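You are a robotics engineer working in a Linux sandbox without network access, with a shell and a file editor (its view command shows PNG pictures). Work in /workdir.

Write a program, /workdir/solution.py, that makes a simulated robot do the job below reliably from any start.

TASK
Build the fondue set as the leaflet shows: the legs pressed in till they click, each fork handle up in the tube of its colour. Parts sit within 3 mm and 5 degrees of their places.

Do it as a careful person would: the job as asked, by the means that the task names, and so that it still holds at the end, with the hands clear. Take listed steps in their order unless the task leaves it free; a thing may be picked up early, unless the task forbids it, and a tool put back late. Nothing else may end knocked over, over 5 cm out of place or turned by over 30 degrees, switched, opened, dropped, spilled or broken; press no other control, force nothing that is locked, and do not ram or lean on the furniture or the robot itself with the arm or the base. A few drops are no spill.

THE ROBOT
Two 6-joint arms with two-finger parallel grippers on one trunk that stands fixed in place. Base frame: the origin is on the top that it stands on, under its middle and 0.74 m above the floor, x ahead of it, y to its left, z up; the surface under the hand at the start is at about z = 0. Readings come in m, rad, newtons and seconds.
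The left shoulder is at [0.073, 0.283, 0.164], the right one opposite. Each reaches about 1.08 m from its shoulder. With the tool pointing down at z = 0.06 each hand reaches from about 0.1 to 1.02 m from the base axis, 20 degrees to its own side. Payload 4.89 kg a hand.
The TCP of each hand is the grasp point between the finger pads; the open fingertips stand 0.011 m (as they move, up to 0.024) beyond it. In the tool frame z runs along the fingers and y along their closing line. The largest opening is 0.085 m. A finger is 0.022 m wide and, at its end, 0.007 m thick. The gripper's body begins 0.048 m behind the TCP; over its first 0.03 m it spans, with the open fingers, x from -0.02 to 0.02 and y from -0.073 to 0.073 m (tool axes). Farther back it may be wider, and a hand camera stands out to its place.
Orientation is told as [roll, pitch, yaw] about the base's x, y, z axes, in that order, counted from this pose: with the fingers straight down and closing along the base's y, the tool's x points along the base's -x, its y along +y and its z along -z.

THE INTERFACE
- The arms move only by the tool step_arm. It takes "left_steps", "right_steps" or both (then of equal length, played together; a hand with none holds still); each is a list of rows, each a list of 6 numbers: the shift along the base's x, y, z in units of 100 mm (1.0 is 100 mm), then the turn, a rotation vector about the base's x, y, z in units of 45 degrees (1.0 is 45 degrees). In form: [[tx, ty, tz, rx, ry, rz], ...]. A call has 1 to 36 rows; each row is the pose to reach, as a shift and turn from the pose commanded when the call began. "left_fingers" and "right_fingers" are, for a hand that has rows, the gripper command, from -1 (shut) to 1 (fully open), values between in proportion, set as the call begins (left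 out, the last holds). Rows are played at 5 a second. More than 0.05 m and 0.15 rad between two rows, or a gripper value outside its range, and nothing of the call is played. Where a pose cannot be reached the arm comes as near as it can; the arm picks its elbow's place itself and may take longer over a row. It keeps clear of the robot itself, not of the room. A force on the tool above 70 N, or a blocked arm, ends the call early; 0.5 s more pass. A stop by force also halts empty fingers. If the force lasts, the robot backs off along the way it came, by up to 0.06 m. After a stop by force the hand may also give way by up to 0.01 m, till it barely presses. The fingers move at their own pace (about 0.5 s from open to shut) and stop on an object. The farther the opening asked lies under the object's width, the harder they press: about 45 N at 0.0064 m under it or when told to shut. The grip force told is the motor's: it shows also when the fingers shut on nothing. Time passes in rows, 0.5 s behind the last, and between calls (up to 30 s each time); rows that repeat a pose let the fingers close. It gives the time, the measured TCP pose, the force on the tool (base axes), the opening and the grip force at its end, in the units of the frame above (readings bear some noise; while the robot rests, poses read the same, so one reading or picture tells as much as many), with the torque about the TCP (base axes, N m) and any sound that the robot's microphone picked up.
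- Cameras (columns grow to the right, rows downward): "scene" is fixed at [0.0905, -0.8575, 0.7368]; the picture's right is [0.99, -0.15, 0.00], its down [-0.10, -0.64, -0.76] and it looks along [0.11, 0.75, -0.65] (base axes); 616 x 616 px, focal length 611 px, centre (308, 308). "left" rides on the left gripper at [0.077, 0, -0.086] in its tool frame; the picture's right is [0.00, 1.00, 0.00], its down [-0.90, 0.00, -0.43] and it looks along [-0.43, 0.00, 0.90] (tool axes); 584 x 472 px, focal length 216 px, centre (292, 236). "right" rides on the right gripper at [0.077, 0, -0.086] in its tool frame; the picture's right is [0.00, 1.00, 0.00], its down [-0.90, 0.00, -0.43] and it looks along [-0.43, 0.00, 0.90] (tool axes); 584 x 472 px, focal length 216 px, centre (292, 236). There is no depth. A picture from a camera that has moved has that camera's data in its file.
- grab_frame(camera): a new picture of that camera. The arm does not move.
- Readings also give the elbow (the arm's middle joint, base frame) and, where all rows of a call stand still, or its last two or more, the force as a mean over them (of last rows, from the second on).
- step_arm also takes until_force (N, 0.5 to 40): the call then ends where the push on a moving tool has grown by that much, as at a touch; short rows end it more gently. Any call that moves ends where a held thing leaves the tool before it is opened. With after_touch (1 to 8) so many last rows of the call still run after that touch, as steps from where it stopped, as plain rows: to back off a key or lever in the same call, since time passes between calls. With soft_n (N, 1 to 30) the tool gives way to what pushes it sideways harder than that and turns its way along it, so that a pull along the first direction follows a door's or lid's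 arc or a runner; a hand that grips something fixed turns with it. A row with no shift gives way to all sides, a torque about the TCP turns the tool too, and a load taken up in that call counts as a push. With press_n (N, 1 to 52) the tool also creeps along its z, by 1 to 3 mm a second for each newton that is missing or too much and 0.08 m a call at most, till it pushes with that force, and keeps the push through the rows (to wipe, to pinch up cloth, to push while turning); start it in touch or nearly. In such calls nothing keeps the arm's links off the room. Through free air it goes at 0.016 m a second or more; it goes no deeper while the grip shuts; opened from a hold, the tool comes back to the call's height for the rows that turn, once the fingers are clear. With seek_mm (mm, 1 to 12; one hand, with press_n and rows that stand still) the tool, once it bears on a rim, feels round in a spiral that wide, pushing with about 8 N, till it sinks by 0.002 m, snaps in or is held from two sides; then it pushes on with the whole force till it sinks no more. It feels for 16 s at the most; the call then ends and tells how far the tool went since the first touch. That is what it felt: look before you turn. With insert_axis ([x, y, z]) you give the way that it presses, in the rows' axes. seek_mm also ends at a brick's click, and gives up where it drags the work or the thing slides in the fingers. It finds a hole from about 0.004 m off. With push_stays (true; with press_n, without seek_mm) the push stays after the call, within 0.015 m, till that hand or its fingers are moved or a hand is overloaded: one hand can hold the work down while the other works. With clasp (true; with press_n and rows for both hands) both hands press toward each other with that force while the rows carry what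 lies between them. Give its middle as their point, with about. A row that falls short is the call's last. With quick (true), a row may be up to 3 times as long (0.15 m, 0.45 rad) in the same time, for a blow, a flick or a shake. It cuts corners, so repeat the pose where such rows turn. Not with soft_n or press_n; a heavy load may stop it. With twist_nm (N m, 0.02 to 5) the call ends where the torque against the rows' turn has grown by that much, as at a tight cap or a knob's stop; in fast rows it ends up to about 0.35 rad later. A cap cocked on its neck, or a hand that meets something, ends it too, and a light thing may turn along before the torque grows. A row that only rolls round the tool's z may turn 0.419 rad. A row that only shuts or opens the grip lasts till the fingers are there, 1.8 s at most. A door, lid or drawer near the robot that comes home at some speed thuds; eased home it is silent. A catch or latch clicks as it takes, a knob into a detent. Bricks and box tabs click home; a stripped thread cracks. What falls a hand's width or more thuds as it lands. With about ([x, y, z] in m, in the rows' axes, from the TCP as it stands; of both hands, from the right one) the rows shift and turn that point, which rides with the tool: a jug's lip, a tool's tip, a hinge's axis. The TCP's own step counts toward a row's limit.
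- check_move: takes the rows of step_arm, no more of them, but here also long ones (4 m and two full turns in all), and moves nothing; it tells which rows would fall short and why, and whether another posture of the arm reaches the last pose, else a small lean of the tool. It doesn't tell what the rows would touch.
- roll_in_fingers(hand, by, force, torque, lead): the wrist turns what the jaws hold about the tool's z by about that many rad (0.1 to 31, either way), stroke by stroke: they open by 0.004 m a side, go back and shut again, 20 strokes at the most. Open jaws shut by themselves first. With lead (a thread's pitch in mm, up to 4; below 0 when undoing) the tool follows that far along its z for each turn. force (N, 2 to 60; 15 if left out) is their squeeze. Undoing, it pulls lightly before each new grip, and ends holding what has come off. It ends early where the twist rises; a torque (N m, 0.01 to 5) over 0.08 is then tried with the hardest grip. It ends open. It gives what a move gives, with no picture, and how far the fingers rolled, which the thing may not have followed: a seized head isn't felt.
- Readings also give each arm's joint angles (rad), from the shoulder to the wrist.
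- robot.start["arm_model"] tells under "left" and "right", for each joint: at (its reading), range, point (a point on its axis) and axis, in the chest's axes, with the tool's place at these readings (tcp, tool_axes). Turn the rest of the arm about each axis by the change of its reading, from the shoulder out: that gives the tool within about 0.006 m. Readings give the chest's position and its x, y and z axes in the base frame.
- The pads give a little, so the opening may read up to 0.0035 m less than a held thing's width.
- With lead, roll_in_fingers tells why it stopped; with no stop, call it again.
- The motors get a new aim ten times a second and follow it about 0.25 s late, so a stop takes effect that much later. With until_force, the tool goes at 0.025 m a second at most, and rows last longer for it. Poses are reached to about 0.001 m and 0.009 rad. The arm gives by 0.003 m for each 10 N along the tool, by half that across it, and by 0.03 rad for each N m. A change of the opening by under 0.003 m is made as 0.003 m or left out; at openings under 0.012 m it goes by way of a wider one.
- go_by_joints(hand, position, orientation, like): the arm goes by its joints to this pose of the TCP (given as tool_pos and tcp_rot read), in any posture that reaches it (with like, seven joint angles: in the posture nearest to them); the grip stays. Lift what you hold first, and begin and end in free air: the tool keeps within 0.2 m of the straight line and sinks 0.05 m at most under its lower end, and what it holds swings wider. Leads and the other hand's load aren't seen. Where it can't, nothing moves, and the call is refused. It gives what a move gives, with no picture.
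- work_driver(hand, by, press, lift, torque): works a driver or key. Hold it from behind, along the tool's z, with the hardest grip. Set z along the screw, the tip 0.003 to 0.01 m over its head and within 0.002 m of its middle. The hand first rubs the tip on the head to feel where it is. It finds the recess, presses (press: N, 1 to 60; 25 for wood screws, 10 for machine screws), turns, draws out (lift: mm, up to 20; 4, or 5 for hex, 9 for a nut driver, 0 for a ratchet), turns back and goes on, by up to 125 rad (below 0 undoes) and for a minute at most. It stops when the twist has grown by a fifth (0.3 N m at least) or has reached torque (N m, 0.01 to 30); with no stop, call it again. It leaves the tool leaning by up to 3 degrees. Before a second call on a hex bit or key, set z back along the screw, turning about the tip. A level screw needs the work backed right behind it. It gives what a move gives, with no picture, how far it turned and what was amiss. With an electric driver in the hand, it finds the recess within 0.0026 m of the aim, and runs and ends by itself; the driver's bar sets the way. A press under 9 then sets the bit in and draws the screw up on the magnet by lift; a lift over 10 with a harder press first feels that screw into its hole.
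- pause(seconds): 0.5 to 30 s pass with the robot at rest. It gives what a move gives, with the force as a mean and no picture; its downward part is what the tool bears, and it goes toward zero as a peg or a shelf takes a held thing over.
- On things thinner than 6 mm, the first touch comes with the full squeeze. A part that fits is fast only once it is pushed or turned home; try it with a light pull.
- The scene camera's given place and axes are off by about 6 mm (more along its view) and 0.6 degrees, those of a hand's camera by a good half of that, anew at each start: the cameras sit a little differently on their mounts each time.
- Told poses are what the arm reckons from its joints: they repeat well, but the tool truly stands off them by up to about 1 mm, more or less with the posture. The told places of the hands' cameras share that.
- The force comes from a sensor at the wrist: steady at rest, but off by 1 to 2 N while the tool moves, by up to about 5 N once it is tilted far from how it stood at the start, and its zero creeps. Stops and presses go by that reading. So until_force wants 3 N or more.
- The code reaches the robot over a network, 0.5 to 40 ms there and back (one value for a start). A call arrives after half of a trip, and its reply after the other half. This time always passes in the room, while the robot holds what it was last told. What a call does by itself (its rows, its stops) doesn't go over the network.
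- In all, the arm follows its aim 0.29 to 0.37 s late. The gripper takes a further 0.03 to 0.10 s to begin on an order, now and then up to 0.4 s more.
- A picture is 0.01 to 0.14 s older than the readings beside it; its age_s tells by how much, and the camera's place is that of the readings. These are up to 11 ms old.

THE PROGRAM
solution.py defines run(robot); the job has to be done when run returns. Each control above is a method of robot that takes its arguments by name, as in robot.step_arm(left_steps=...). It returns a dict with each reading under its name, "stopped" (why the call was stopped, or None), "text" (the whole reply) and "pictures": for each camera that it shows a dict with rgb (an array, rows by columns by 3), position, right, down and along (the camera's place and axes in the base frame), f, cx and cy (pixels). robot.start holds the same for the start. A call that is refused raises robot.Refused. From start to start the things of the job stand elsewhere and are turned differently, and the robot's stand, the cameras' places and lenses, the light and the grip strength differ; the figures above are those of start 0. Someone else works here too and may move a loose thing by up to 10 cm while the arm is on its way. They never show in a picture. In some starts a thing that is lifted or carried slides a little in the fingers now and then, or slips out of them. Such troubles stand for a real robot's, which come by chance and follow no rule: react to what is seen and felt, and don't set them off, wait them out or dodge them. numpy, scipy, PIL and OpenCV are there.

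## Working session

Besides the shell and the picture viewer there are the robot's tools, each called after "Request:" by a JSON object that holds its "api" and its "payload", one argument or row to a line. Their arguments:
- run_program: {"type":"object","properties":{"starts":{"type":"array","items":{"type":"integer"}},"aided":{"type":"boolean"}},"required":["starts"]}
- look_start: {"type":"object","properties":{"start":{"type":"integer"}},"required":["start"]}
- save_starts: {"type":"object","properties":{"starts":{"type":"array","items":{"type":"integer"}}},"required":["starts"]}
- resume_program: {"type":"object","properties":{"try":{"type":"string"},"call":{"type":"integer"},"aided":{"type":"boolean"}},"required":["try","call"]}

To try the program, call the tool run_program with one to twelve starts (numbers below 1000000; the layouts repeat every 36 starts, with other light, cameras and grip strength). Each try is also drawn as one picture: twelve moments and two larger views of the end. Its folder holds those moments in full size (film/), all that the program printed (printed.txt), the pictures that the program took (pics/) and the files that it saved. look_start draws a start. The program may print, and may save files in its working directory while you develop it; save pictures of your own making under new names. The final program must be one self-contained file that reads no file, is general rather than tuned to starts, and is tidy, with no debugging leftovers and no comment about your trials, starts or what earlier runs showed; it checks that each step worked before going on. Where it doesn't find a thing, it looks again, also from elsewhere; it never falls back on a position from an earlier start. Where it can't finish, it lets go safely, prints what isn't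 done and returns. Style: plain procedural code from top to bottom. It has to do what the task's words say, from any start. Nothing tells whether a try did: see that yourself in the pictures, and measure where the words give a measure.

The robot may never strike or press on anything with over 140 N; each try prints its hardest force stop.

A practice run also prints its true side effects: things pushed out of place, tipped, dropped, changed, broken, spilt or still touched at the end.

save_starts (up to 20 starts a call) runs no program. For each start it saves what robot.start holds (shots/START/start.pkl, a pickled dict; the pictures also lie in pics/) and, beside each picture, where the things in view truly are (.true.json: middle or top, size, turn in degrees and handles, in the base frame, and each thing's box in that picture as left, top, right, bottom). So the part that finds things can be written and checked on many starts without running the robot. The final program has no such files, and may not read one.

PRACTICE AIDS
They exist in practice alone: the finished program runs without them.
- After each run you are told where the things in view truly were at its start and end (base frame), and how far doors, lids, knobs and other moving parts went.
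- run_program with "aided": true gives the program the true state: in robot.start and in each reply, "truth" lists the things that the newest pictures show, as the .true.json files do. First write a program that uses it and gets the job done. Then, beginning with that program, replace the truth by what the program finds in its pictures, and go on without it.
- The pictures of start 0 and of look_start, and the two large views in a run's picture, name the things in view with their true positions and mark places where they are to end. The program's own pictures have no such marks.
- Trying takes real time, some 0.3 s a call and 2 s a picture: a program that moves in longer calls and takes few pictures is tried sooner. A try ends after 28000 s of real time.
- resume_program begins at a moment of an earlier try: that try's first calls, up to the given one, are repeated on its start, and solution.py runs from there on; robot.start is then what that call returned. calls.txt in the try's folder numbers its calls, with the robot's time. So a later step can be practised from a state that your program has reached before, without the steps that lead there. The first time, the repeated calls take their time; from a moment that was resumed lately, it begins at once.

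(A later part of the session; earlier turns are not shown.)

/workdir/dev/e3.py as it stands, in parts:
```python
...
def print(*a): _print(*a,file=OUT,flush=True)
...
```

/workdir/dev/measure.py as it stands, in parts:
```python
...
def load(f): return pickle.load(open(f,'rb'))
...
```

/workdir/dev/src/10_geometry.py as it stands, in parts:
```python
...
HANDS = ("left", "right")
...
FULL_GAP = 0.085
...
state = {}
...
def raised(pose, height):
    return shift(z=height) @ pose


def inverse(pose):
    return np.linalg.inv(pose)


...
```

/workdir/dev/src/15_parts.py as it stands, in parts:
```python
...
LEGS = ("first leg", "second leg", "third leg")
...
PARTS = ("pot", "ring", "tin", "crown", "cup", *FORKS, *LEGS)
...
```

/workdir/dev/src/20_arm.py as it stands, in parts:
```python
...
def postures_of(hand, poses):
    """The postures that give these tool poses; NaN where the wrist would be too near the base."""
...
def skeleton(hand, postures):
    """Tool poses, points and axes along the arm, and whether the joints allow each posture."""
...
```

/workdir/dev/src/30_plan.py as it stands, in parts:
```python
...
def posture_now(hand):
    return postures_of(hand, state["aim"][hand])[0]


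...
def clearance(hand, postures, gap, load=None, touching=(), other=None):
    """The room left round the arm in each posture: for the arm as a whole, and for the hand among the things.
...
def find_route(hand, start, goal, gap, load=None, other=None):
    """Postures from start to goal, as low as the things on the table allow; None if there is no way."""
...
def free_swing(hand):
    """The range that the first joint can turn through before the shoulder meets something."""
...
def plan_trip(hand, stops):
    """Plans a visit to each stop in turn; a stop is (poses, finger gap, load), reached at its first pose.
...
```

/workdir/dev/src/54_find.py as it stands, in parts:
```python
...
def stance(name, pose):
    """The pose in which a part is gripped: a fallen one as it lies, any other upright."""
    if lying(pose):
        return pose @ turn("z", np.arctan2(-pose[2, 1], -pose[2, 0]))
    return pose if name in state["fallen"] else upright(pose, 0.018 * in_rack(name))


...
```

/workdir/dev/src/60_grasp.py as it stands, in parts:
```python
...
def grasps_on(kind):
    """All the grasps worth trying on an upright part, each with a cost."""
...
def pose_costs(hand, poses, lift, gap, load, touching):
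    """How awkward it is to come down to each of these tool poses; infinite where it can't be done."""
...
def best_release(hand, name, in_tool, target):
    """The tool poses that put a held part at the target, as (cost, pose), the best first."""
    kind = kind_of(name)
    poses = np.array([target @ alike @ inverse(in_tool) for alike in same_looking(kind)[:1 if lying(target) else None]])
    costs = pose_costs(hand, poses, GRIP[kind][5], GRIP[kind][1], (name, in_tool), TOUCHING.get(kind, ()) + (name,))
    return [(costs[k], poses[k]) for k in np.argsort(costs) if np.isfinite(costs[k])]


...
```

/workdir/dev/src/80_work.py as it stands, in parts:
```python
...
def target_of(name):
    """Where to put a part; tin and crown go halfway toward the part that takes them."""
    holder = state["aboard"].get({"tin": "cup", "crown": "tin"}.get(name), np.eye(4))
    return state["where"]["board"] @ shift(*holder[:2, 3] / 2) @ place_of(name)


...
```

Request:
{"api": "run_program", "payload": {
  "starts": [54,55,73,74,75,78,79,80,81,82,83,72],
  "aided": true
}}

```text
start 54: the program ran to its end; ended at 1406 s after 827 calls; force stops 0; side effects: none; picture: runs/023_start54/film.png
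truly, at the start (base frame, m): basalt board middle [0.372, -0.015, 0.036], turned -176.0 degrees; burner cup middle [0.217, -0.182, 0.012], turned -46.0 degrees; fuel tin middle [0.217, -0.293, 0.016], turned -100.0 degrees; flame crown middle [0.251, -0.415, 0.009], turned -24.0 degrees; stand ring middle [0.354, 0.221, 0.005], turned -69.0 degrees; enamel caquelon middle [0.382, -0.261, 0.035], turned -103.0 degrees; green dipping fork middle [0.285, 0.4, 0.101], turned -92.0 degrees; blue dipping fork middle [0.34, 0.398, 0.101], turned -92.0 degrees; yellow dipping fork middle [0.395, 0.396, 0.101], turned -92.0 degrees; red dipping fork middle [0.45, 0.394, 0.101], turned -92.0 degrees; stand leg middle [0.147, 0.157, 0.057], turned 107.0 degrees; stand leg middle [0.163, 0.105, 0.057], turned 107.0 degrees; stand leg middle [0.18, 0.052, 0.057], turned 107.0 degrees; leaflet middle [0.648, -0.033, 0.133], turned -92.0 degrees; fork rack middle [0.368, 0.397, 0.016], turned -2.0 degrees
truly, at the end (base frame, m): basalt board middle [0.372, -0.015, 0.036], turned -176.0 degrees; burner cup middle [0.372, -0.015, 0.028], turned -28.0 degrees; flame crown middle [0.372, -0.015, 0.049], turned -170.0 degrees; stand ring middle [0.372, -0.015, 0.109], turned -56.0 degrees; enamel caquelon middle [0.373, -0.016, 0.137], turned 4.0 degrees; green dipping fork middle [0.485, -0.078, 0.109], turned -165.0 degrees; blue dipping fork middle [0.262, 0.05, 0.109], turned -165.0 degrees; yellow dipping fork middle [0.272, -0.095, 0.109], turned -164.0 degrees; red dipping fork middle [0.471, 0.063, 0.109], turned -131.0 degrees; stand leg middle [0.313, 0.014, 0.065], turned 110.0 degrees; stand leg middle [0.377, -0.081, 0.065], turned 81.0 degrees; leg rack middle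 [0.163, 0.104, 0.016], turned -73.0 degrees
The fondue set is built.

start 55: the program ran to its end; ended at 263 s after 141 calls; force stops 0; side effects: none; picture: runs/023_start55/film.png
truly, at the start (base frame, m): basalt board middle [0.312, -0.038, 0.036], turned -18.0 degrees; burner cup middle [0.286, -0.534, 0.012], turned 79.0 degrees; fuel tin middle [0.205, -0.275, 0.016], turned 105.0 degrees; flame crown middle [0.095, -0.234, 0.009], turned -145.0 degrees; stand ring middle [0.36, 0.185, 0.005], turned -89.0 degrees; enamel caquelon middle [0.449, -0.392, 0.035], turned 168.0 degrees; green dipping fork middle [0.262, 0.379, 0.101], turned -95.0 degrees; blue dipping fork middle [0.316, 0.374, 0.101], turned -95.0 degrees; yellow dipping fork middle [0.371, 0.369, 0.101], turned -95.0 degrees; red dipping fork middle [0.426, 0.364, 0.101], turned -95.0 degrees; stand leg middle [0.177, 0.263, 0.057], turned 64.0 degrees; stand leg middle [0.153, 0.213, 0.057], turned 64.0 degrees; stand leg middle [0.128, 0.164, 0.057], turned 64.0 degrees; leaflet middle [0.647, -0.017, 0.133], turned -90.0 degrees; fork rack middle [0.344, 0.372, 0.016], turned -5.0 degrees
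truly, at the end (base frame, m): basalt board middle [0.312, -0.038, 0.036], turned -18.0 degrees; burner cup middle [0.312, -0.038, 0.028], turned -179.0 degrees; fuel tin middle [0.312, -0.037, 0.036], turned 82.0 degrees; flame crown middle [0.312, -0.037, 0.049], turned 168.0 degrees; stand ring middle [0.36, 0.185, 0.005], turned -89.0 degrees; enamel caquelon middle [0.449, -0.392, 0.035], turned 168.0 degrees; green dipping fork middle [0.262, 0.379, 0.101], turned -95.0 degrees; blue dipping fork middle [0.316, 0.374, 0.101], turned -95.0 degrees; yellow dipping fork middle [0.371, 0.369, 0.101], turned -95.0 degrees; red dipping fork middle [0.426, 0.364, 0.101], turned -95.0 degrees; stand leg middle [0.177, 0.263, 0.057], turned 64.0 degrees; stand leg middle [0.153, 0.213, 0.057], turned 64.0 degrees; stand leg middle [0.128, 0.164, 0.057], turned 64.0 degrees; fork rack middle [0.344, 0.372, 0.016], turned -5.0 degrees
Not done, these parts are not in place: first leg, second leg, third leg, ring, pot, red fork, green fork, blue fork, yellow fork

start 73: the program ran to its end; ended at 675 s after 391 calls; force stops 0; side effects: none; picture: runs/023_start73/film.png
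truly, at the start (base frame, m): basalt board middle [0.124, -0.192, 0.036], turned 93.0 degrees; burner cup middle [0.374, -0.135, 0.012], turned 63.0 degrees; fuel tin middle [0.234, -0.463, 0.016], turned -81.0 degrees; flame crown middle [0.463, -0.28, 0.009], turned -154.0 degrees; stand ring middle [0.372, 0.087, 0.005], turned -75.0 degrees; enamel caquelon middle [0.392, -0.52, 0.035], turned -2.0 degrees; green dipping fork middle [0.149, 0.292, 0.101], turned -100.0 degrees; blue dipping fork middle [0.204, 0.283, 0.101], turned -100.0 degrees; yellow dipping fork middle [0.258, 0.274, 0.101], turned -100.0 degrees; red dipping fork middle [0.31, 0.264, 0.101], turned -100.0 degrees; stand leg middle [0.208, 0.183, 0.057], turned 81.0 degrees; stand leg middle [0.199, 0.129, 0.057], turned 81.0 degrees; stand leg middle [0.19, 0.074, 0.057], turned 81.0 degrees; leg rack middle [0.199, 0.129, 0.016], turned -99.0 degrees; leaflet middle [0.629, -0.135, 0.133], turned -92.0 degrees; fork rack middle [0.231, 0.278, 0.016], turned -10.0 degrees
truly, at the end (base frame, m): basalt board middle [0.123, -0.191, 0.036], turned 93.0 degrees; burner cup middle [0.123, -0.191, 0.028], turned 35.0 degrees; stand ring middle [0.123, -0.19, 0.109], turned -147.0 degrees; enamel caquelon middle [0.122, -0.188, 0.137], turned -89.0 degrees; green dipping fork middle [0.056, -0.299, 0.109], turned 68.0 degrees; blue dipping fork middle [0.19, -0.083, 0.109], turned -112.0 degrees; yellow dipping fork middle [0.046, -0.089, 0.109], turned 157.0 degrees; red dipping fork middle [0.309, 0.263, 0.101], turned -100.0 degrees; stand leg middle [0.154, -0.132, 0.065], turned 83.0 degrees; leg rack middle [0.198, 0.129, 0.016], turned -99.0 degrees; fork rack middle [0.231,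 0.278, 0.016], turned -10.0 degrees
Not done, these parts are not in place: red fork

start 74: the program ran to its end; ended at 674 s after 399 calls; force stops 0; side effects: none; picture: runs/023_start74/film.png
truly, at the start (base frame, m): basalt board middle [0.284, 0.196, 0.036], turned -175.0 degrees; burner cup middle [0.152, -0.18, 0.012], turned -61.0 degrees; fuel tin middle [0.169, 0.018, 0.016], turned -135.0 degrees; stand ring middle [0.436, 0.419, 0.005], turned -100.0 degrees; enamel caquelon middle [0.373, -0.111, 0.035], turned -17.0 degrees; green dipping fork middle [0.334, 0.614, 0.101], turned -103.0 degrees; blue dipping fork middle [0.387, 0.601, 0.101], turned -103.0 degrees; yellow dipping fork middle [0.441, 0.588, 0.101], turned -103.0 degrees; red dipping fork middle [0.495, 0.576, 0.101], turned -103.0 degrees; stand leg middle [0.219, 0.505, 0.057], turned 98.0 degrees; stand leg middle [0.227, 0.45, 0.057], turned 98.0 degrees; stand leg middle [0.235, 0.396, 0.057], turned 98.0 degrees; leaflet middle [0.633, 0.04, 0.133], turned -96.0 degrees; fork rack middle [0.414, 0.595, 0.016], turned -13.0 degrees; leg rack middle [0.227, 0.45, 0.016], turned -82.0 degrees
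truly, at the end (base frame, m): basalt board middle [0.284, 0.196, 0.036], turned -175.0 degrees; burner cup middle [0.284, 0.197, 0.028], turned -31.0 degrees; flame crown middle [0.283, 0.197, 0.049], turned -84.0 degrees; stand ring middle [0.284, 0.196, 0.109], turned -175.0 degrees; enamel caquelon middle [0.284, 0.197, 0.137], turned 5.0 degrees; green dipping fork middle [0.393, 0.133, 0.109], turned -172.0 degrees; blue dipping fork middle [0.174, 0.259, 0.109], turned 96.0 degrees; yellow dipping fork middle [0.186, 0.117, 0.109], turned 171.0 degrees; red dipping fork middle [0.382, 0.276, 0.109], turned -129.0 degrees; stand leg middle [0.289, 0.13, 0.065], turned 73.0 degrees; stand leg middle [0.338, 0.234, 0.065], turned 58.0 degrees; stand leg middle [0.224, 0.224, 0.065], turned 116.0 degrees; leg rack middle [0.227, 0.45, 0.016], turned -82.0 degrees
The fondue set is built.

start 75: the program ran to its end; ended at 889 s after 509 calls; force stops 0; side effects: none; picture: runs/023_start75/film.png
truly, at the start (base frame, m): basalt board middle [0.365, -0.033, 0.036], turned -9.0 degrees; burner cup middle [0.114, -0.275, 0.012], turned -7.0 degrees; fuel tin middle [0.405, -0.2, 0.016], turned -130.0 degrees; flame crown middle [0.211, -0.439, 0.009], turned -133.0 degrees; stand ring middle [0.321, 0.207, 0.005], turned -83.0 degrees; enamel caquelon middle [0.414, -0.358, 0.035], turned 78.0 degrees; green dipping fork middle [0.275, 0.452, 0.101], turned -121.0 degrees; blue dipping fork middle [0.322, 0.424, 0.101], turned -121.0 degrees; yellow dipping fork middle [0.369, 0.396, 0.101], turned -121.0 degrees; red dipping fork middle [0.417, 0.368, 0.101], turned -121.0 degrees; stand leg middle [0.165, 0.267, 0.057], turned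 80.0 degrees; stand leg middle [0.156, 0.213, 0.057], turned 80.0 degrees; stand leg middle [0.146, 0.159, 0.057], turned 80.0 degrees; leaflet middle [0.627, -0.056, 0.133], turned -91.0 degrees; fork rack middle [0.346, 0.41, 0.016], turned -31.0 degrees
truly, at the end (base frame, m): basalt board middle [0.365, -0.033, 0.036], turned -9.0 degrees; stand ring middle [0.364, -0.032, 0.109], turned -129.0 degrees; enamel caquelon middle [0.365, -0.033, 0.137], turned 171.0 degrees; green dipping fork middle [0.273, 0.056, 0.109], turned 154.0 degrees; blue dipping fork middle [0.457, -0.122, 0.109], turned 170.0 degrees; yellow dipping fork middle [0.478, 0.022, 0.109], turned -160.0 degrees; red dipping fork middle [0.25, -0.089, 0.109], turned 171.0 degrees; stand leg middle [0.303, -0.056, 0.065], turned 41.0 degrees; fork rack middle [0.345, 0.41, 0.016], turned -31.0 degrees
The fondue set is built.

start 78: the program ran to its end; ended at 260 s after 140 calls; force stops 0; side effects: none; picture: runs/023_start78/film.png
truly, at the start (base frame, m): basalt board middle [0.236, 0.027, 0.036], turned 101.0 degrees; burner cup middle [0.452, -0.064, 0.012], turned -113.0 degrees; fuel tin middle [0.363, -0.389, 0.016], turned 174.0 degrees; flame crown middle [0.253, -0.4, 0.009], turned -9.0 degrees; stand ring middle [0.437, 0.276, 0.005], turned -165.0 degrees; enamel caquelon middle [0.394, -0.234, 0.035], turned -180.0 degrees; green dipping fork middle [0.327, 0.478, 0.101], turned -106.0 degrees; blue dipping fork middle [0.38, 0.462, 0.101], turned -106.0 degrees; yellow dipping fork middle [0.433, 0.447, 0.101], turned -106.0 degrees; red dipping fork middle [0.486, 0.431, 0.101], turned -106.0 degrees; stand leg middle [0.214, 0.348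, 0.057], turned 85.0 degrees; stand leg middle [0.209, 0.294, 0.057], turned 85.0 degrees; stand leg middle [0.204, 0.239, 0.057], turned 85.0 degrees; fork rack middle [0.406, 0.455, 0.016], turned -16.0 degrees; leaflet middle [0.656, 0.068, 0.133], turned -92.0 degrees
truly, at the end (base frame, m): basalt board middle [0.236, 0.027, 0.036], turned 101.0 degrees; burner cup middle [0.237, 0.027, 0.028], turned -87.0 degrees; fuel tin middle [0.236, 0.026, 0.036], turned -114.0 degrees; flame crown middle [0.236, 0.026, 0.049], turned 32.0 degrees; stand ring middle [0.437, 0.276, 0.005], turned -165.0 degrees; enamel caquelon middle [0.394, -0.234, 0.035], turned -180.0 degrees; green dipping fork middle [0.327, 0.478, 0.101], turned -106.0 degrees; blue dipping fork middle [0.38, 0.462, 0.101], turned -106.0 degrees; yellow dipping fork middle [0.433, 0.447, 0.101], turned -106.0 degrees; red dipping fork middle [0.486, 0.431, 0.101], turned -106.0 degrees; stand leg middle [0.214, 0.348, 0.057], turned 85.0 degrees; stand leg middle [0.209, 0.294, 0.057], turned 85.0 degrees; stand leg middle [0.204, 0.239, 0.057], turned 85.0 degrees; fork rack middle [0.406, 0.455, 0.016], turned -16.0 degrees; leg rack middle [0.209, 0.294, 0.016], turned -95.0 degrees
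Not done, these parts are not in place: first leg, second leg, third leg, ring, pot, red fork, green fork, blue fork, yellow fork

start 79: the program ran to its end; ended at 806 s after 467 calls; force stops 0; side effects: none; picture: runs/023_start79/film.png
truly, at the start (base frame, m): basalt board middle [0.351, -0.032, 0.036], turned 164.0 degrees; burner cup middle [0.206, -0.223, 0.012], turned -85.0 degrees; fuel tin middle [0.374, -0.449, 0.016], turned -70.0 degrees; flame crown middle [0.179, -0.306, 0.009], turned -179.0 degrees; stand ring middle [0.381, 0.237, 0.005], turned -93.0 degrees; enamel caquelon middle [0.421, -0.287, 0.035], turned 69.0 degrees; green dipping fork middle [0.23, 0.422, 0.101], turned -107.0 degrees; blue dipping fork middle [0.282, 0.406, 0.101], turned -107.0 degrees; yellow dipping fork middle [0.335, 0.39, 0.101], turned -107.0 degrees; red dipping fork middle [0.387, 0.373, 0.101], turned -107.0 degrees; stand leg middle [0.225, 0.245, 0.057], turned 67.0 degrees; stand leg middle [0.203, 0.194, 0.057], turned 67.0 degrees; stand leg middle [0.182, 0.144, 0.057], turned 67.0 degrees; leaflet middle [0.646, -0.044, 0.133], turned -90.0 degrees; fork rack middle [0.308, 0.398, 0.016], turned -17.0 degrees
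truly, at the end (base frame, m): basalt board middle [0.351, -0.032, 0.036], turned 164.0 degrees; stand ring middle [0.351, -0.032, 0.109], turned -76.0 degrees; enamel caquelon middle [0.351, -0.033, 0.137], turned 164.0 degrees; green dipping fork middle [0.432, -0.13, 0.109], turned 73.0 degrees; blue dipping fork middle [0.27, 0.066, 0.109], turned -168.0 degrees; yellow dipping fork middle [0.23, -0.072, 0.109], turned 177.0 degrees; red dipping fork middle [0.472, 0.007, 0.109], turned -153.0 degrees; stand leg middle [0.333, -0.096, 0.065], turned 35.0 degrees; stand leg middle [0.305, 0.015, 0.065], turned 7.0 degrees; stand leg middle [0.415, -0.016, 0.065], turned 96.0 degrees; fork rack middle [0.308, 0.397, 0.016], turned -17.0 degrees
The fondue set is built.

start 80: the program ran to its end; ended at 657 s after 357 calls; force stops 0; side effects: none; picture: runs/023_start80/film.png
truly, at the start (base frame, m): basalt board middle [0.349, 0.103, 0.036], turned 180.0 degrees; burner cup middle [0.131, -0.031, 0.012], turned 106.0 degrees; fuel tin middle [0.315, -0.276, 0.016], turned -79.0 degrees; flame crown middle [0.056, -0.271, 0.009], turned -39.0 degrees; stand ring middle [0.342, 0.331, 0.005], turned -75.0 degrees; enamel caquelon middle [0.39, -0.108, 0.035], turned 156.0 degrees; green dipping fork middle [0.335, 0.485, 0.101], turned -82.0 degrees; blue dipping fork middle [0.39, 0.493, 0.101], turned -82.0 degrees; yellow dipping fork middle [0.444, 0.5, 0.101], turned -82.0 degrees; red dipping fork middle [0.499, 0.507, 0.101], turned -82.0 degrees; stand leg middle [0.142, 0.22, 0.057], turned 116.0 degrees; stand leg middle [0.166, 0.17, 0.057], turned 116.0 degrees; leaflet middle [0.644, 0.089, 0.133], turned -86.0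 degrees
truly, at the end (base frame, m): basalt board middle [0.349, 0.103, 0.036], turned 180.0 degrees; burner cup middle [0.349, 0.104, 0.028], turned 16.0 degrees; stand ring middle [0.349, 0.103, 0.109], turned -60.0 degrees; enamel caquelon middle [0.35, 0.103, 0.137], turned -179.0 degrees; green dipping fork middle [0.454, 0.031, 0.109], turned -128.0 degrees; blue dipping fork middle [0.244, 0.175, 0.109], turned -98.0 degrees; yellow dipping fork middle [0.245, 0.032, 0.109], turned -127.0 degrees; red dipping fork middle [0.455, 0.176, 0.109], turned 173.0 degrees; stand leg middle [0.292, 0.136, 0.065], turned 102.0 degrees; stand leg middle [0.349, 0.037, 0.065], turned 100.0 degrees; leg rack middle [0.142, 0.22, 0.016], turned -64.0 degrees
The fondue set is built.

start 81: the program ran to its end; ended at 1514 s after 884 calls; force stops 0; side effects: none; picture: runs/023_start81/film.png
truly, at the start (base frame, m): basalt board middle [0.213, -0.118, 0.036], turned 167.0 degrees; burner cup middle [0.436, -0.15, 0.012], turned -32.0 degrees; fuel tin middle [0.188, -0.337, 0.016], turned -49.0 degrees; flame crown middle [0.257, -0.451, 0.009], turned 20.0 degrees; stand ring middle [0.378, 0.158, 0.005], turned 121.0 degrees; enamel caquelon middle [0.455, -0.416, 0.035], turned 172.0 degrees; green dipping fork middle [0.322, 0.362, 0.101], turned -104.0 degrees; blue dipping fork middle [0.376, 0.349, 0.101], turned -104.0 degrees; yellow dipping fork middle [0.429, 0.335, 0.101], turned -104.0 degrees; red dipping fork middle [0.483, 0.322, 0.101], turned -104.0 degrees; stand leg middle [0.173, 0.182, 0.057], turned 110.0 degrees; stand leg middle [0.191, 0.13, 0.057], turned 110.0 degrees; stand leg middle [0.21, 0.078, 0.057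], turned 110.0 degrees; leaflet middle [0.647, -0.003, 0.133], turned -88.0 degrees; fork rack middle [0.402, 0.342, 0.016], turned -14.0 degrees
truly, at the end (base frame, m): basalt board middle [0.213, -0.118, 0.036], turned 167.0 degrees; stand ring middle [0.212, -0.117, 0.109], turned 46.0 degrees; enamel caquelon middle [0.213, -0.117, 0.137], turned 168.0 degrees; green dipping fork middle [0.298, -0.212, 0.109], turned -178.0 degrees; blue dipping fork middle [0.127, -0.023, 0.109], turned -177.0 degrees; yellow dipping fork middle [0.093, -0.164, 0.109], turned 167.0 degrees; red dipping fork middle [0.331, -0.071, 0.109], turned -150.0 degrees; stand leg middle [0.165, -0.072, 0.065], turned 96.0 degrees; leg rack middle [0.191, 0.13, 0.016], turned -70.0 degrees
The fondue set is built.

start 82: the program ran to its end; ended at 919 s after 527 calls; force stops 0; side effects: none; picture: runs/023_start82/film.png
truly, at the start (base frame, m): basalt board middle [0.392, 0.065, 0.036], turned -108.0 degrees; burner cup middle [0.12, 0.017, 0.012], turned 91.0 degrees; fuel tin middle [0.234, -0.186, 0.016], turned 64.0 degrees; flame crown middle [0.237, -0.302, 0.009], turned -142.0 degrees; stand ring middle [0.413, 0.323, 0.005], turned 77.0 degrees; enamel caquelon middle [0.421, -0.195, 0.035], turned -99.0 degrees; green dipping fork middle [0.181, 0.505, 0.101], turned -92.0 degrees; blue dipping fork middle [0.236, 0.502, 0.101], turned -92.0 degrees; yellow dipping fork middle [0.291, 0.5, 0.101], turned -92.0 degrees; red dipping fork middle [0.346, 0.498, 0.101], turned -92.0 degrees; stand leg middle [0.156, 0.311, 0.057], turned 121.0 degrees; stand leg middle [0.185, 0.264, 0.057], turned 121.0 degrees; stand leg middle [0.213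, 0.216, 0.057], turned 121.0 degrees; leg rack middle [0.185, 0.264, 0.016], turned -59.0 degrees; leaflet middle [0.652, 0.106, 0.133], turned -91.0 degrees; fork rack middle [0.264, 0.501, 0.016], turned -2.0 degrees
truly, at the end (base frame, m): basalt board middle [0.391, 0.066, 0.036], turned -108.0 degrees; burner cup middle [0.392, 0.066, 0.028], turned -152.0 degrees; flame crown middle [0.393, 0.066, 0.049], turned -114.0 degrees; stand ring middle [0.392, 0.066, 0.109], turned 12.0 degrees; enamel caquelon middle [0.392, 0.065, 0.137], turned -105.0 degrees; green dipping fork middle [0.492, 0.144, 0.109], turned -120.0 degrees; blue dipping fork middle [0.29, -0.011, 0.109], turned 169.0 degrees; yellow dipping fork middle [0.427, -0.056, 0.109], turned -167.0 degrees; red dipping fork middle [0.355, 0.188, 0.109], turned -155.0 degrees; stand leg middle [0.342, 0.022, 0.065], turned 146.0 degrees; stand leg middle [0.378, 0.13, 0.065], turned 163.0 degrees; stand leg middle [0.454, 0.045, 0.065], turned 103.0 degrees; leg rack middle [0.185, 0.264, 0.016], turned -59.0 degrees; leaflet middle [0.652, 0.106, 0.133], turned -91.0 degrees
The fondue set is built.

start 83: the program ran to its end; ended at 796 s after 446 calls; force stops 0; side effects: none; picture: runs/023_start83/film.png
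truly, at the start (base frame, m): basalt board middle [0.234, -0.059, 0.036], turned -11.0 degrees; burner cup middle [0.244, -0.469, 0.012], turned 168.0 degrees; fuel tin middle [0.457, -0.06, 0.016], turned -8.0 degrees; flame crown middle [0.148, -0.285, 0.009], turned -118.0 degrees; stand ring middle [0.326, 0.2, 0.005], turned 133.0 degrees; enamel caquelon middle [0.313, -0.347, 0.035], turned 0.0 degrees; green dipping fork middle [0.343, 0.363, 0.101], turned -52.0 degrees; blue dipping fork middle [0.386, 0.397, 0.101], turned -52.0 degrees; yellow dipping fork middle [0.429, 0.432, 0.101], turned -52.0 degrees; red dipping fork middle [0.472, 0.466, 0.101], turned -52.0 degrees; stand leg middle [0.142, 0.212, 0.057], turned 81.0 degrees; stand leg middle [0.134, 0.157, 0.057], turned 81.0 degrees; stand leg middle [0.126, 0.103, 0.057], turned 81.0 degrees; fork rack middle [0.408, 0.415, 0.016], turned 38.0 degrees; leaflet middle [0.646, -0.054, 0.133], turned -94.0 degrees
truly, at the end (base frame, m): basalt board middle [0.234, -0.059, 0.036], turned -11.0 degrees; stand ring middle [0.234, -0.059, 0.109], turned 109.0 degrees; enamel caquelon middle [0.234, -0.06, 0.137], turned -12.0 degrees; green dipping fork middle [0.145, 0.033, 0.109], turned -123.0 degrees; blue dipping fork middle [0.321, -0.151, 0.109], turned -124.0 degrees; yellow dipping fork middle [0.351, -0.009, 0.109], turned -124.0 degrees; red dipping fork middle [0.117, -0.109, 0.109], turned -152.0 degrees; stand leg middle [0.171, -0.08, 0.065], turned 69.0 degrees; leg rack middle [0.133, 0.157, 0.016], turned -99.0 degrees
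The fondue set is built.

start 72: the program ran to its end; ended at 714 s after 418 calls; force stops 0; side effects: none; picture: runs/023_start72/film.png
truly, at the start (base frame, m): basalt board middle [0.359, -0.024, 0.036], turned -90.0 degrees; burner cup middle [0.208, -0.418, 0.012], turned 70.0 degrees; fuel tin middle [0.125, 0.031, 0.016], turned -59.0 degrees; flame crown middle [0.114, -0.153, 0.009], turned -116.0 degrees; stand ring middle [0.443, 0.233, 0.005], turned -90.0 degrees; enamel caquelon middle [0.377, -0.283, 0.035], turned -98.0 degrees; green dipping fork middle [0.315, 0.384, 0.101], turned -73.0 degrees; blue dipping fork middle [0.368, 0.4, 0.101], turned -73.0 degrees; yellow dipping fork middle [0.42, 0.417, 0.101], turned -73.0 degrees; red dipping fork middle [0.473, 0.433, 0.101], turned -73.0 degrees; stand leg middle [0.207, 0.238, 0.057], turned 124.0 degrees; stand leg middle [0.238, 0.192, 0.057], turned 124.0 degrees; fork rack middle [0.394, 0.409, 0.016], turned 17.0 degrees; leaflet middle [0.596, -0.134, 0.133], turned -86.0 degrees; leg rack middle [0.207, 0.238, 0.016], turned -56.0 degrees
truly, at the end (base frame, m): basalt board middle [0.359, -0.024, 0.036], turned -90.0 degrees; stand ring middle [0.359, -0.025, 0.109], turned -90.0 degrees; enamel caquelon middle [0.361, -0.025, 0.137], turned -88.0 degrees; green dipping fork middle [0.432, 0.081, 0.109], turned -133.0 degrees; blue dipping fork middle [0.287, -0.131, 0.109], turned -148.0 degrees; yellow dipping fork middle [0.431, -0.13, 0.109], turned -148.0 degrees; red dipping fork middle [0.288, 0.081, 0.109], turned -118.0 degrees; stand leg middle [0.326, -0.082, 0.065], turned 79.0 degrees; stand leg middle [0.327, 0.033, 0.065], turned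 95.0 degrees; fork rack middle [0.393, 0.409, 0.016], turned 17.0 degrees; leaflet middle [0.596, -0.134, 0.133], turned -86.0 degrees; leg rack middle [0.208, 0.238, 0.016], turned -56.0 degrees
The fondue set is built.
```

```bash
cd /workdir; python3 dev/s.py 23 | sed 's/The fondue set is built./OK/; s/one, these parts.*//'
```

```text
54 n=827 t=1406.1 cpu 83.23 S@1 r|cup:l|tin:l|cro:r12|sec:r|thi:l|fir:r|rin:l|pot:r FAIL@259|red:l t|red:r tttt|red:l tt|red:r|gre:l ttttt|gre:r t|gre:l tt|gre:r ttt|gre:l t|blu:l tt|blu:r t|blu:l t|blu:r t|blu:l t|yel:l t|yel:r ttt|yel:l t|yel:r tt|yel:l t|yel:r ttt|red:l|gre:r t|gre:l t|gre:r tttt|pot:l|blu:r|yel:r|red:r|gre:l|pot:l|blu:l|yel:l 
    FINAL cup 0.0/0 tin 1.0/0 cro 0.0/0 rin 0.0/0 caq 1.4/0/y0 gre 3.6/3 blu 0.6/0 yel 0.9/0 red 1.4/0 OK
55 n=141 t=263.4 cpu 30.43 S@1 r CALFAIL S@33 r CALFAIL|cup:r|tin:r12|cro:r12 S@153 r S@174 r 
    FINAL cup 0.0/0 tin 1.0/0 cro 1.0/0 rin 228.1/0 caq 379.6/0/y6 gre 317.3/0 blu 518.2/0 yel 376.3/0 red 497.6/0  first leg, second leg, third leg, ring, pot, red fork, green fork, blue fork, yellow fork
72 n=418 t=714.0 cpu 48.74 S@1 r|cup:l12|tin:l|cro:r|fir:l|sec:r|thi:r|rin:l|pot:r|gre:l|yel:l t|red:l t|red:r t|red:l tt|red:r tt|blu:l tt|blu:r t|gre:r|pot:l|yel:r|red:r|blu:r 
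    FINAL cup 0.0/0 tin 1.0/0 cro 2.0/0 rin 1.0/0 caq 2.2/0/y2 gre 1.0/0 blu 2.0/1 yel 1.0/0 red 1.0/0 OK
73 n=391 t=674.6 cpu 50.89 S@1 r|cup:l slid4@52|tin:l12|cro:l|thi:r|fir:l|sec:l|rin:l|pot:l24 FAIL@251|pot:l|blu:l12 t|blu:l ttttt|yel:l ttt|gre:l12 S@532 STOP@534 r S@545 r 
    FINAL cup 0.0/0 tin 1.0/0 cro 1.0/0 rin 1.0/0 caq 3.2/0/y-2 gre 0.9/0 blu 0.9/0 yel 1.0/0 red 565.6/2 Not d
74 n=399 t=673.7 cpu 49.37 S@1 r|cup:r|tin:r short@94|cro:l|fir:l24|sec:l24|thi:l12|rin:l|pot:l|gre:l slid2@294|red:l tttttt|yel:l tttt|blu:l12|gre:l|red:l|yel:l|pot:l|blu:l12 
    FINAL cup 1.0/0 tin 1.0/0 cro 1.4/0 rin 0.0/0 caq 1.0/0/y0 gre 1.9/0 blu 1.0/0 yel 1.9/1 red 0.9/0 OK
75 n=509 t=889.4 cpu 60.88 S@1 r|cup:r24|tin:r short@96 short@100|cro:l12|fir:r|thi:l|sec:r|rin:l|pot:r err2.7,0.4@273 err2.7,0.4@275 FAIL@269|yel:l t|blu:l tt|blu:r tttt|blu:l t|blu:r t|gre:l12 t|gre:l|red:l t|red:r t|red:l tt|red:r tt|yel:l|blu:r|pot:l|gre:r|red:r 
    FINAL cup 1.0/0 tin 0.0/0 cro 1.0/0 rin 1.4/0 caq 0.0/0/y0 gre 1.5/0 blu 1.5/0 yel 2.0/1 red 1.3/1 OK
78 n=140 t=260.4 cpu 29.72 S@1 r CALFAIL S@33 r CALFAIL|cup:r|tin:r|cro:r12 S@152 r S@173 r 
    FINAL cup 1.0/0 tin 1.0/0 cro 1.0/0 rin 320.0/0 caq 305.1/0/y79 gre 585.2/0 blu 331.6/0 yel 438.3/0 red 518.4/0  first leg, second leg, third leg, ring, pot, red fork, green fork, blue fork, yellow fork
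79 n=467 t=805.7 cpu 52.59 S@1 r|cup:l|tin:r|cro:l|sec:l|thi:l|fir:l|rin:l|pot:r FAIL@257|red:l t|red:r t|red:l t|red:r ttt|red:l|gre:l12 t|gre:l t|gre:r t|gre:l tt|gre:r t|gre:l|blu:l12|yel:l|red:r|pot:l|gre:r|blu:r|yel:r 
    FINAL cup 0.0/0 tin 1.0/0 cro 1.0/0 rin 0.0/0 caq 1.0/0/y0 gre 0.2/0 blu 0.2/0 yel 0.3/0 red 1.3/0 OK
80 n=357 t=657.1 cpu 53.17 S@1 r|cup:r slid4@52 seek@56|tin:r|cro:r24|fir:r|sec:r|thi:r|rin:r|pot:r|gre:r24|yel:r36 t|yel:r tt|blu:r36 S@416 r|red:l t|gre:r|red:l|yel:l|pot:l|blu:r 
    FINAL cup 1.0/0 tin 0.0/0 cro 0.0/0 rin 0.0/0 caq 1.0/0/y1 gre 0.0/0 blu 0.0/0 yel 1.4/0 red 1.4/1 OK
81 n=884 t=1514.3 cpu 82.68 S@1 r|cup:r|tin:l|cro:r12|sec:r|thi:l|fir:r|rin:l|pot:r|red:l t|red:r t|red:l t|red:r t|red:l t|red:r t|red:l t|red:r ttt|red:l t|red:r|blu:l t|blu:r|gre:l t|gre:r tttt|yel:l t|yel:r t|yel:l tt|yel:r t|yel:l t|yel:r t|yel:l ttttt|yel:r t|yel:l t|yel:r tt|yel:l t|yel:r tt|yel:l|red:l|blu:l t|blu:r tt|pot:l|gre:r err3.2,-0.4@1188 err3.2,-0.4@1190 err3.3,-0.3@1193 tttttt|yel:r|red:r|blu:r|pot:l|gre:r|yel:l 
    FINAL cup 0.0/0 tin 0.0/0 cro 1.0/0 rin 1.4/0 caq 1.0/0/y1 gre 1.1/0 blu 1.2/0 yel 1.6/0 red 0.7/0 OK
82 n=527 t=919.5 cpu 60.02 S@1 r|cup:l|tin:l none@72 FAIL@68 S@77 r|cro:l|fir:l|thi:l24 slid4@208 seek@212|sec:l12|rin:l|pot:r FAIL@290|pot:l|yel:l tttt|yel:r t|yel:l t|yel:r ttt|yel:l tt|gre:l24 slid3@568 t|gre:l tttttt|blu:l12|red:l|yel:r|gre:l|pot:l|blu:r|red:l 
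    FINAL cup 1.0/0 tin 1.0/0 cro 2.0/0 rin 1.0/0 caq 1.4/0/y3 gre 0.4/0 blu 0.6/0 yel 0.1/0 red 0.1/0 OK
83 n=446 t=796.5 cpu 51.25 S@1 r|cup:r12 SLIP@47 FAIL@39 S@52 r SLIP@85 FAIL@77 S@90 r|cup:l12|tin:r|cro:l|fir:l seek@225|thi:l|sec:l|rin:l|pot:r|yel:l ttt|gre:l|blu:l t|blu:r ttt|red:l t|yel:l|pot:l|gre:r|blu:l|red:l 
    FINAL cup 1.0/0 tin 1.0/0 cro 1.0/0 rin 0.0/0 caq 1.0/0/y-1 gre 1.3/0 blu 2.7/1 yel 0.7/0 red 0.7/0 OK
```

```bash
cd /workdir; sed -n 1,62p runs/023_start55/notes.txt | cut -c1-130 | grep -v "find [rgbytcp]" ; tail -1 runs/023_start55/notes.txt | cut -c1-900; cat dev/sim.py dev/aid.py
```

```text
>>> survey [[pot ring tin crown cup red fork green fork blue fork yellow fork first leg second leg third leg]]
   #1 draw_back:1256 l t=1.1 p=[0.3881, 0.4014, 0.3598] F=[0.2, 0.2, -0.1] g=0.0853 {left_fingers:1} 
   #2 draw_back:1256 r t=3.9 p=[0.2671, -0.1658, 0.3602] F=[-0.1, 0.2, 0.0] g=0.0853 {right_fingers:1} 
   #3 look_round:1222 l t=7.3 p=[0.3885, 0.4011, 0.3605] F=[0.5, 0.4, 0.2] g=0.0853 {left_fingers:1} 
   #5 look_round:1222 l t=11.6 p=[0.3885, 0.4012, 0.3602] F=[-0.1, 0.5, -0.1] g=0.0853 {left_fingers:1} 
   #7 look_round:1222 l t=15.9 p=[0.3881, 0.4008, 0.3598] F=[-0.3, 0.7, 0.3] g=0.0853 {left_fingers:1} 
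   #9 look_round:1222 r t=19.4 p=[0.2675, -0.1656, 0.3599] F=[0.3, 0.3, 0.1] g=0.0853 {right_fingers:1} 
   #11 look_round:1222 r t=23.6 p=[0.2675, -0.1654, 0.3599] F=[0.0, 0.5, -0.1] g=0.0853 {right_fingers:1} 
   #13 look_round:1222 r t=27.9 p=[0.2679, -0.1655, 0.3601] F=[0.2, 0.1, -0.2] g=0.0853 {right_fingers:1} 
  find first leg [0.804 <172.0 260.0 8.0 y0.0 l0.0>]
  find second leg [0.7831 <124.0 160.0 8.0 y0.0 l0.0>]
  find_things [[v0 v1 v2 v3 v4 v5]] -> [cup]  (16.2s)
<<< survey  -> None  (17.5s)
>>> calibrate [left]
   #15 look_round:1222 l t=46.3 p=[0.5798, 0.474, 0.3403] F=[-0.1, -0.1, 0.1] g=0.0853 {left_fingers:1} 
   #17 look_round:1222 l t=50.5 p=[0.5793, 0.4741, 0.3199] F=[-0.5, 0.3, 0.5] g=0.0853 {left_fingers:1} 
   #19 look_round:1222 l t=54.7 p=[0.5791, 0.474, 0.3396] F=[0.4, -0.1, 0.3] g=0.0853 {left_fingers:1} 
   #21 look_round:1222 l t=56.0 p=[0.5791, 0.474, 0.3303] F=[0.4, -0.2, 0.1] g=0.0853 {left_fingers:1} 
   #23 look_round:1222 l t=60.2 p=[0.5793, 0.4739, 0.3102] F=[0.5, 0.0, 0.4] g=0.0853 {left_fingers:1} 
   #25 look_round:1222 l t=64.4 p=[0.5793, 0.474, 0.3299] F=[0.3, 0.4, -0.3] g=0.0853 {left_fingers:1} 
<<< calibrate  -> False  (1.0s)
>>> survey [[pot ring tin crown cup red fork green fork blue fork yellow fork first leg second leg third leg]]
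   #27 draw_back:1256 l t=66.6 p=[0.3878, 0.4023, 0.3599] F=[0.0, 0.6, -0.3] g=0.0853 {left_fingers:1} 
   #28 draw_back:1256 r t=67.7 p=[0.2679, -0.1654, 0.3601] F=[-0.1, 0.5, -0.2] g=0.0853 {right_fingers:1} 
   #29 look_round:1222 l t=68.7 p=[0.3881, 0.4024, 0.3599] F=[0.2, 0.3, -0.5] g=0.0853 {left_fingers:1} 
   #31 look_round:1222 l t=72.9 p=[0.3882, 0.4022, 0.3596] F=[0.3, 0.1, -0.2] g=0.0853 {left_fingers:1} 
   #33 look_round:1222 l t=77.1 p=[0.3882, 0.4019, 0.3599] F=[0.0, 0.1, -0.4] g=0.0853 {left_fingers:1} 
   #35 look_round:1222 r t=78.3 p=[0.2669, -0.165, 0.3601] F=[0.0, 0.3, -0.3] g=0.0853 {right_fingers:1} 
   #37 look_round:1222 r t=82.6 p=[0.267, -0.165, 0.3599] F=[0.0, -0.5, -0.2] g=0.0853 {right_fingers:1} 
   #39 look_round:1222 r t=86.8 p=[0.2677, -0.1654, 0.3598] F=[-0.2, 0.4, 0.0] g=0.0853 {right_fingers:1} 
  find first leg [0.8543 <172.0 260.0 8.0 y0.0 l0.0>]
  find second leg [0.88 <124.0 160.0 8.0 y0.0 l0.0>]
  find_things [[v12 v13 v14 v15 v16 v17]] -> []  
<<< survey  -> None  (1.1s)
>>> calibrate [left]
   #41 look_round:1222 l t=89.1 p=[0.5793, 0.475, 0.3397] F=[0.3, -0.1, 0.6] g=0.0853 {left_fingers:1} 
   #43 look_round:1222 l t=93.5 p=[0.5793, 0.4748, 0.3203] F=[0.3, 0.5, 0.6] g=0.0853 {left_fingers:1} 
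   #45 look_round:1222 l t=97.7 p=[0.5797, 0.4745, 0.3395] F=[0.2, 0.4, 0.1] g=0.0853 {left_fingers:1} 
   #47 look_round:1222 l t=99.0 p=[0.5795, 0.4747, 0.33] F=[0.2, 0.0, 0.6] g=0.0853 {left_fingers:1} 
   #49 look_round:1222 l t=103.2 p=[0.5792, 0.4744, 0.3099] F=[0.0, -0.1, 0.8] g=0.0853 {left_fingers:1} 
cpu 30.437813988 {board:<312.4 -38.1 0.0 y-17.7 l0.0>, pot:<448.6 -385.7 0.0 y-12.1 l0.0>, ring:<361.0 182.3 0.0 y31.7 l0.0>, tin:<313.1 -37.4 20.0 y-17.7 l0.0>, crown:<313.1 -37.0 40.0 y-17.7 l0.0>, cup:<312.7 -37.8 16.0 y-17.7 l0.0>, red fork's rack:<428.0 368.0 8.0 y0.0 l0.0>, red fork:<428.0 368.0 8.0 y0.0 l0.0>, green fork's rack:<256.0 372.0 8.0 y0.0 l0.0>, green fork:<256.0 372.0 8.0 y0.0 l0.0>, blue fork's rack:<316.0 372.0 8.0 y0.0 l0.0>, blue fork:<316.0 372.0 8.0 y0.0 l0.0>, yellow fork's rack:<372.0 364.0 8.0 y0.0 l0.0>, yellow fork:<372.0 364.0 8.0 y0.0 l0.0>, first leg's rack:<172.0 260.0 8.0 y0.0 l0.0>, first leg:<172.0 260.0 8.0 y0.0 l0.0>, second leg's rack:<124.0 160.0 8.0 y0.0 l0.0>, second leg:<124.0 160.0 8.0 y0.0 l0.0>, third leg's rack:<148.0 212.0 8.0 y0.0 l0.0>, third leg:<148.0 212.0 8.0 y0.0 l0.0>, leaflet:<538.4 0.0 0.0 y0.0 l0.0>}
"""offline planning check with true layouts"""
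import sys,glob,pickle,time
sys.path.insert(0,'/workdir/dev')
from layouts import truth
for f in sorted(glob.glob('/workdir/dev/src/[0-8]*.py')): exec(compile(open(f).read(),f,'exec'))
exec(open('/workdir/dev/aid.py').read())
def setup(s):
    d=pickle.load(open(f'/workdir/shots/{s}/start.pkl','rb'))
    state.clear(); state.update(base={h:np.array(d['arm_model'][h]['point'][0])*[1,1,0] for h in HANDS},reading=d,held=())
    state['aim']={h:raised(tool_pose(h),0.05) for h in HANDS}
    state['where']=from_truth(truth(s))
def goto(hand,poses,gap,load=None,t=None):
    t=t or plan_trip(hand,[(poses,gap,load)])
    if t is None: return '!'
    if t[0] is not None: state['aim'][OTHER[hand]]=skeleton(OTHER[hand],t[0][-1])['poses'][0]
    state['aim'][hand]=poses[0]; return '' if t[0] is None else 'p'
if __name__=='__main__':
  for s in [int(a) for a in sys.argv[1:]] or range(20):
    setup(s); W=state['where']; out=[]; t0=time.time()
    for name,target,touch in jobs():
        if name not in W: continue
        k=kind_of(name); c=choose_grasp(name,target,touch)
        if c is None: out.append(name.split()[0].upper()+'!!!'); W[name]=target; continue
        h,g,t=c; pick=W[name]@g
        a=goto(h,[raised(pick,GRIP[k][4]),pick],FULL_GAP,t=t)
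        state['held']=(name,)
        rel=best_release(h,name,inverse(g),target,touch)
        b=goto(h,[raised(rel[0][1],GRIP[k][5]),rel[0][1]],GRIP[k][0],(name,inverse(g))) if rel else '?'
        state['held']=(); W[name]=target
        tl=round(np.degrees(np.arcsin(g[2,0])))
        out.append(f"{name[:3]}:{h[0]}{tl or ''}{a}{b}")
    print(s,' '.join(out),round(time.time()-t0,1),flush=True)
def from_truth(T):
    W={}; legs=[]
    for t in T:
        n=t['name']; c=t['centre']; P=flat_pose(c[0],c[1],np.radians(t['yaw']),t['foot_top_z'][0])
        n={'basalt board':'board','burner cup':'cup','fuel tin':'tin','flame crown':'crown','stand ring':'ring','enamel caquelon':'pot'}.get(n,n.replace(' dipping',''))
        if n=='stand leg': legs.append(P)
        elif n=='leaflet': W[n]=shift(0.5)
        elif 'rack' not in n: W[n]=P
    for n,P in zip(LEGS,sorted(legs,key=lambda P:P[1,3])): W[n]=P
    for n in list(W):
        if kind_of(n) in('leg','fork'): W[n+"'s rack"]=W[n]
    return W
def jobs():
    B=state['where']['board']
    return ([(n,raised(B,SEAT[n]),t) for n,t in(('cup',('cup',)),('tin',('cup',)),('crown',('tin','cup')))]
      +[(n,B@shift(*s,SEAT['leg']),(n,)) for n,s in zip(LEGS,SOCKETS)]+[('ring',raised(B,SEAT['ring']),('ring',)),('pot',raised(B,SEAT['pot']),('ring',))]
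      +[(c+' fork',B@shift(*s,SEAT['fork']),(c+' fork',)) for c,s in TUBES.items()])
```

```bash
cd /workdir; cat dev/layouts.py | head -20; cat > dev/pl.py <<'E'
"""exec: planning state from the last logged picture of a run"""
import glob,pickle,sys,time
for f in sorted(glob.glob('/workdir/dev/src/*.py')): exec(compile(open(f).read(),f,'exec'))
np.set_printoptions(precision=3,suppress=True,linewidth=200)
def from_log(run,k=-1):
    e=pickle.load(open(f'/workdir/runs/{run}/log.pkl','rb'))[k]; state.clear()
    state.update(base=e['base'],where=dict(e['where']),aboard=dict(e['aboard']),done=set(e['aboard']),slipped={},fallen=set(e['fallen']),held=(),placings=[],tried={n:[] for n in PARTS},missed={n:[] for n in PARTS},mount=e['mount'])
    state['aim']={h:skeleton(h,e['q'][h])['poses'][0] for h in HANDS}
    state['reading']={h+'_finger_gap':.085 for h in HANDS}
    return e
E
OPENBLAS_NUM_THREADS=1 python3 - <<'E'
exec(open('/workdir/dev/pl.py').read())
for run in ('023_start55','023_start78'):
    e=from_log(run); print(run,{h:(posture_now(h),np.array(free_swing(h))) for h in HANDS})
    for name in LEGS:
        where=stance(name,state['where'][name]); G=grasps_on('leg'); picks=np.array([where@g for g,_ in G])
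        for h in HANDS:
            c=pose_costs(h,picks,.07,.034,None,(name,)); P=postures_of(h,picks); r,a=clearance(h,P,.034,None,(name,))
            print(name,where[:2,3],h,'finite',np.isfinite(c).sum(),'room max',r.max().round(3),'swing',np.nanmin(P[:,0]).round(2) if np.isfinite(P).any() else None,np.nanmax(P[:,0]).round(2), 'releases',len(best_release(h,name,inverse(G[0][0]),target_of(name))))
            if np.isfinite(c).any():
                k=c.argmin(); pick=picks[k]; print('   route',find_route(h,posture_now(h),postures_of(h,raised(pick,.07))[0],FULL_GAP) is not None, 'trip',plan_trip(h,[([raised(pick,.07),pick],FULL_GAP,None)]) is not None)
E
```

```text
import json,pickle,glob,os
import numpy as np, cv2
def truth(s):
    T={}
    for f in glob.glob(f'/workdir/shots/{s}/pics/*.true.json'):
        for t in json.load(open(f))['things']:
            T[(t['name'],tuple(t['centre']))]=t
    return list(T.values())
if __name__=='__main__':
  S=sorted(int(x) for x in os.listdir('/workdir/shots'))
  tiles=[]
  for s in S:
    im=np.full((270,440,3),255,np.uint8)
    P=lambda x,y:(int(220-y*280),int(245-x*280))
    d=pickle.load(open(f'/workdir/shots/{s}/start.pkl','rb'))
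    for h in('left','right'):
        b=d['arm_model'][h]['point'][0]
        cv2.circle(im,P(b[0],b[1]),int(.075*280),(200,160,100),-1)
        p=d[h+'_tool_pos']; cv2.drawMarker(im,P(p[0],p[1]),(255,0,255))
    cv2.circle(im,P(0,0),12,(100,100,100),-1)
023_start55 {'left': (array([-0.36 ,  0.3  ,  0.36 ,  0.   ,  1.572, -1.998]), array([-0.38, -0.32])), 'right': (array([ 0.702,  0.3  ,  0.36 ,  0.   ,  1.572, -1.999]), array([-2.85,  2.85]))}
first leg [0.172 0.26 ] left finite 0 room max 0.077 swing -0.95 1.0 releases 0
first leg [0.172 0.26 ] right finite 116 room max 0.077 swing 1.0 1.42 releases 22
   route True trip False
second leg [0.124 0.16 ] left finite 0 room max 0.077 swing -0.12 1.36 releases 0
second leg [0.124 0.16 ] right finite 125 room max 0.077 swing 0.97 1.47 releases 22
   route True trip False
third leg [0.148 0.212] left finite 0 room max 0.077 swing -0.35 1.2 releases 0
third leg [0.148 0.212] right finite 124 room max 0.077 swing 0.99 1.44 releases 22
   route True trip False
023_start78 {'left': (array([-0.593,  0.299,  0.36 , -0.   ,  1.568, -2.001]), array([-0.62, -0.56])), 'right': (array([ 0.702,  0.3  ,  0.36 ,  0.   ,  1.572, -1.999]), array([-2.85,  2.85]))}
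first leg [0.216 0.348] left finite 0 room max 0.071 swing -1.32 0.48 releases 0
first leg [0.216 0.348] right finite 103 room max 0.066 swing 1.01 1.38 releases 22
   route True trip False
second leg [0.208 0.288] left finite 0 room max 0.077 swing -0.86 0.77 releases 0
second leg [0.208 0.288] right finite 116 room max 0.077 swing 0.97 1.38 releases 22
   route True trip False
third leg [0.204 0.236] left finite 0 room max 0.077 swing -0.82 0.94 releases 0
third leg [0.204 0.236] right finite 135 room max 0.077 swing 0.93 1.37 releases 22
   route True trip False
```

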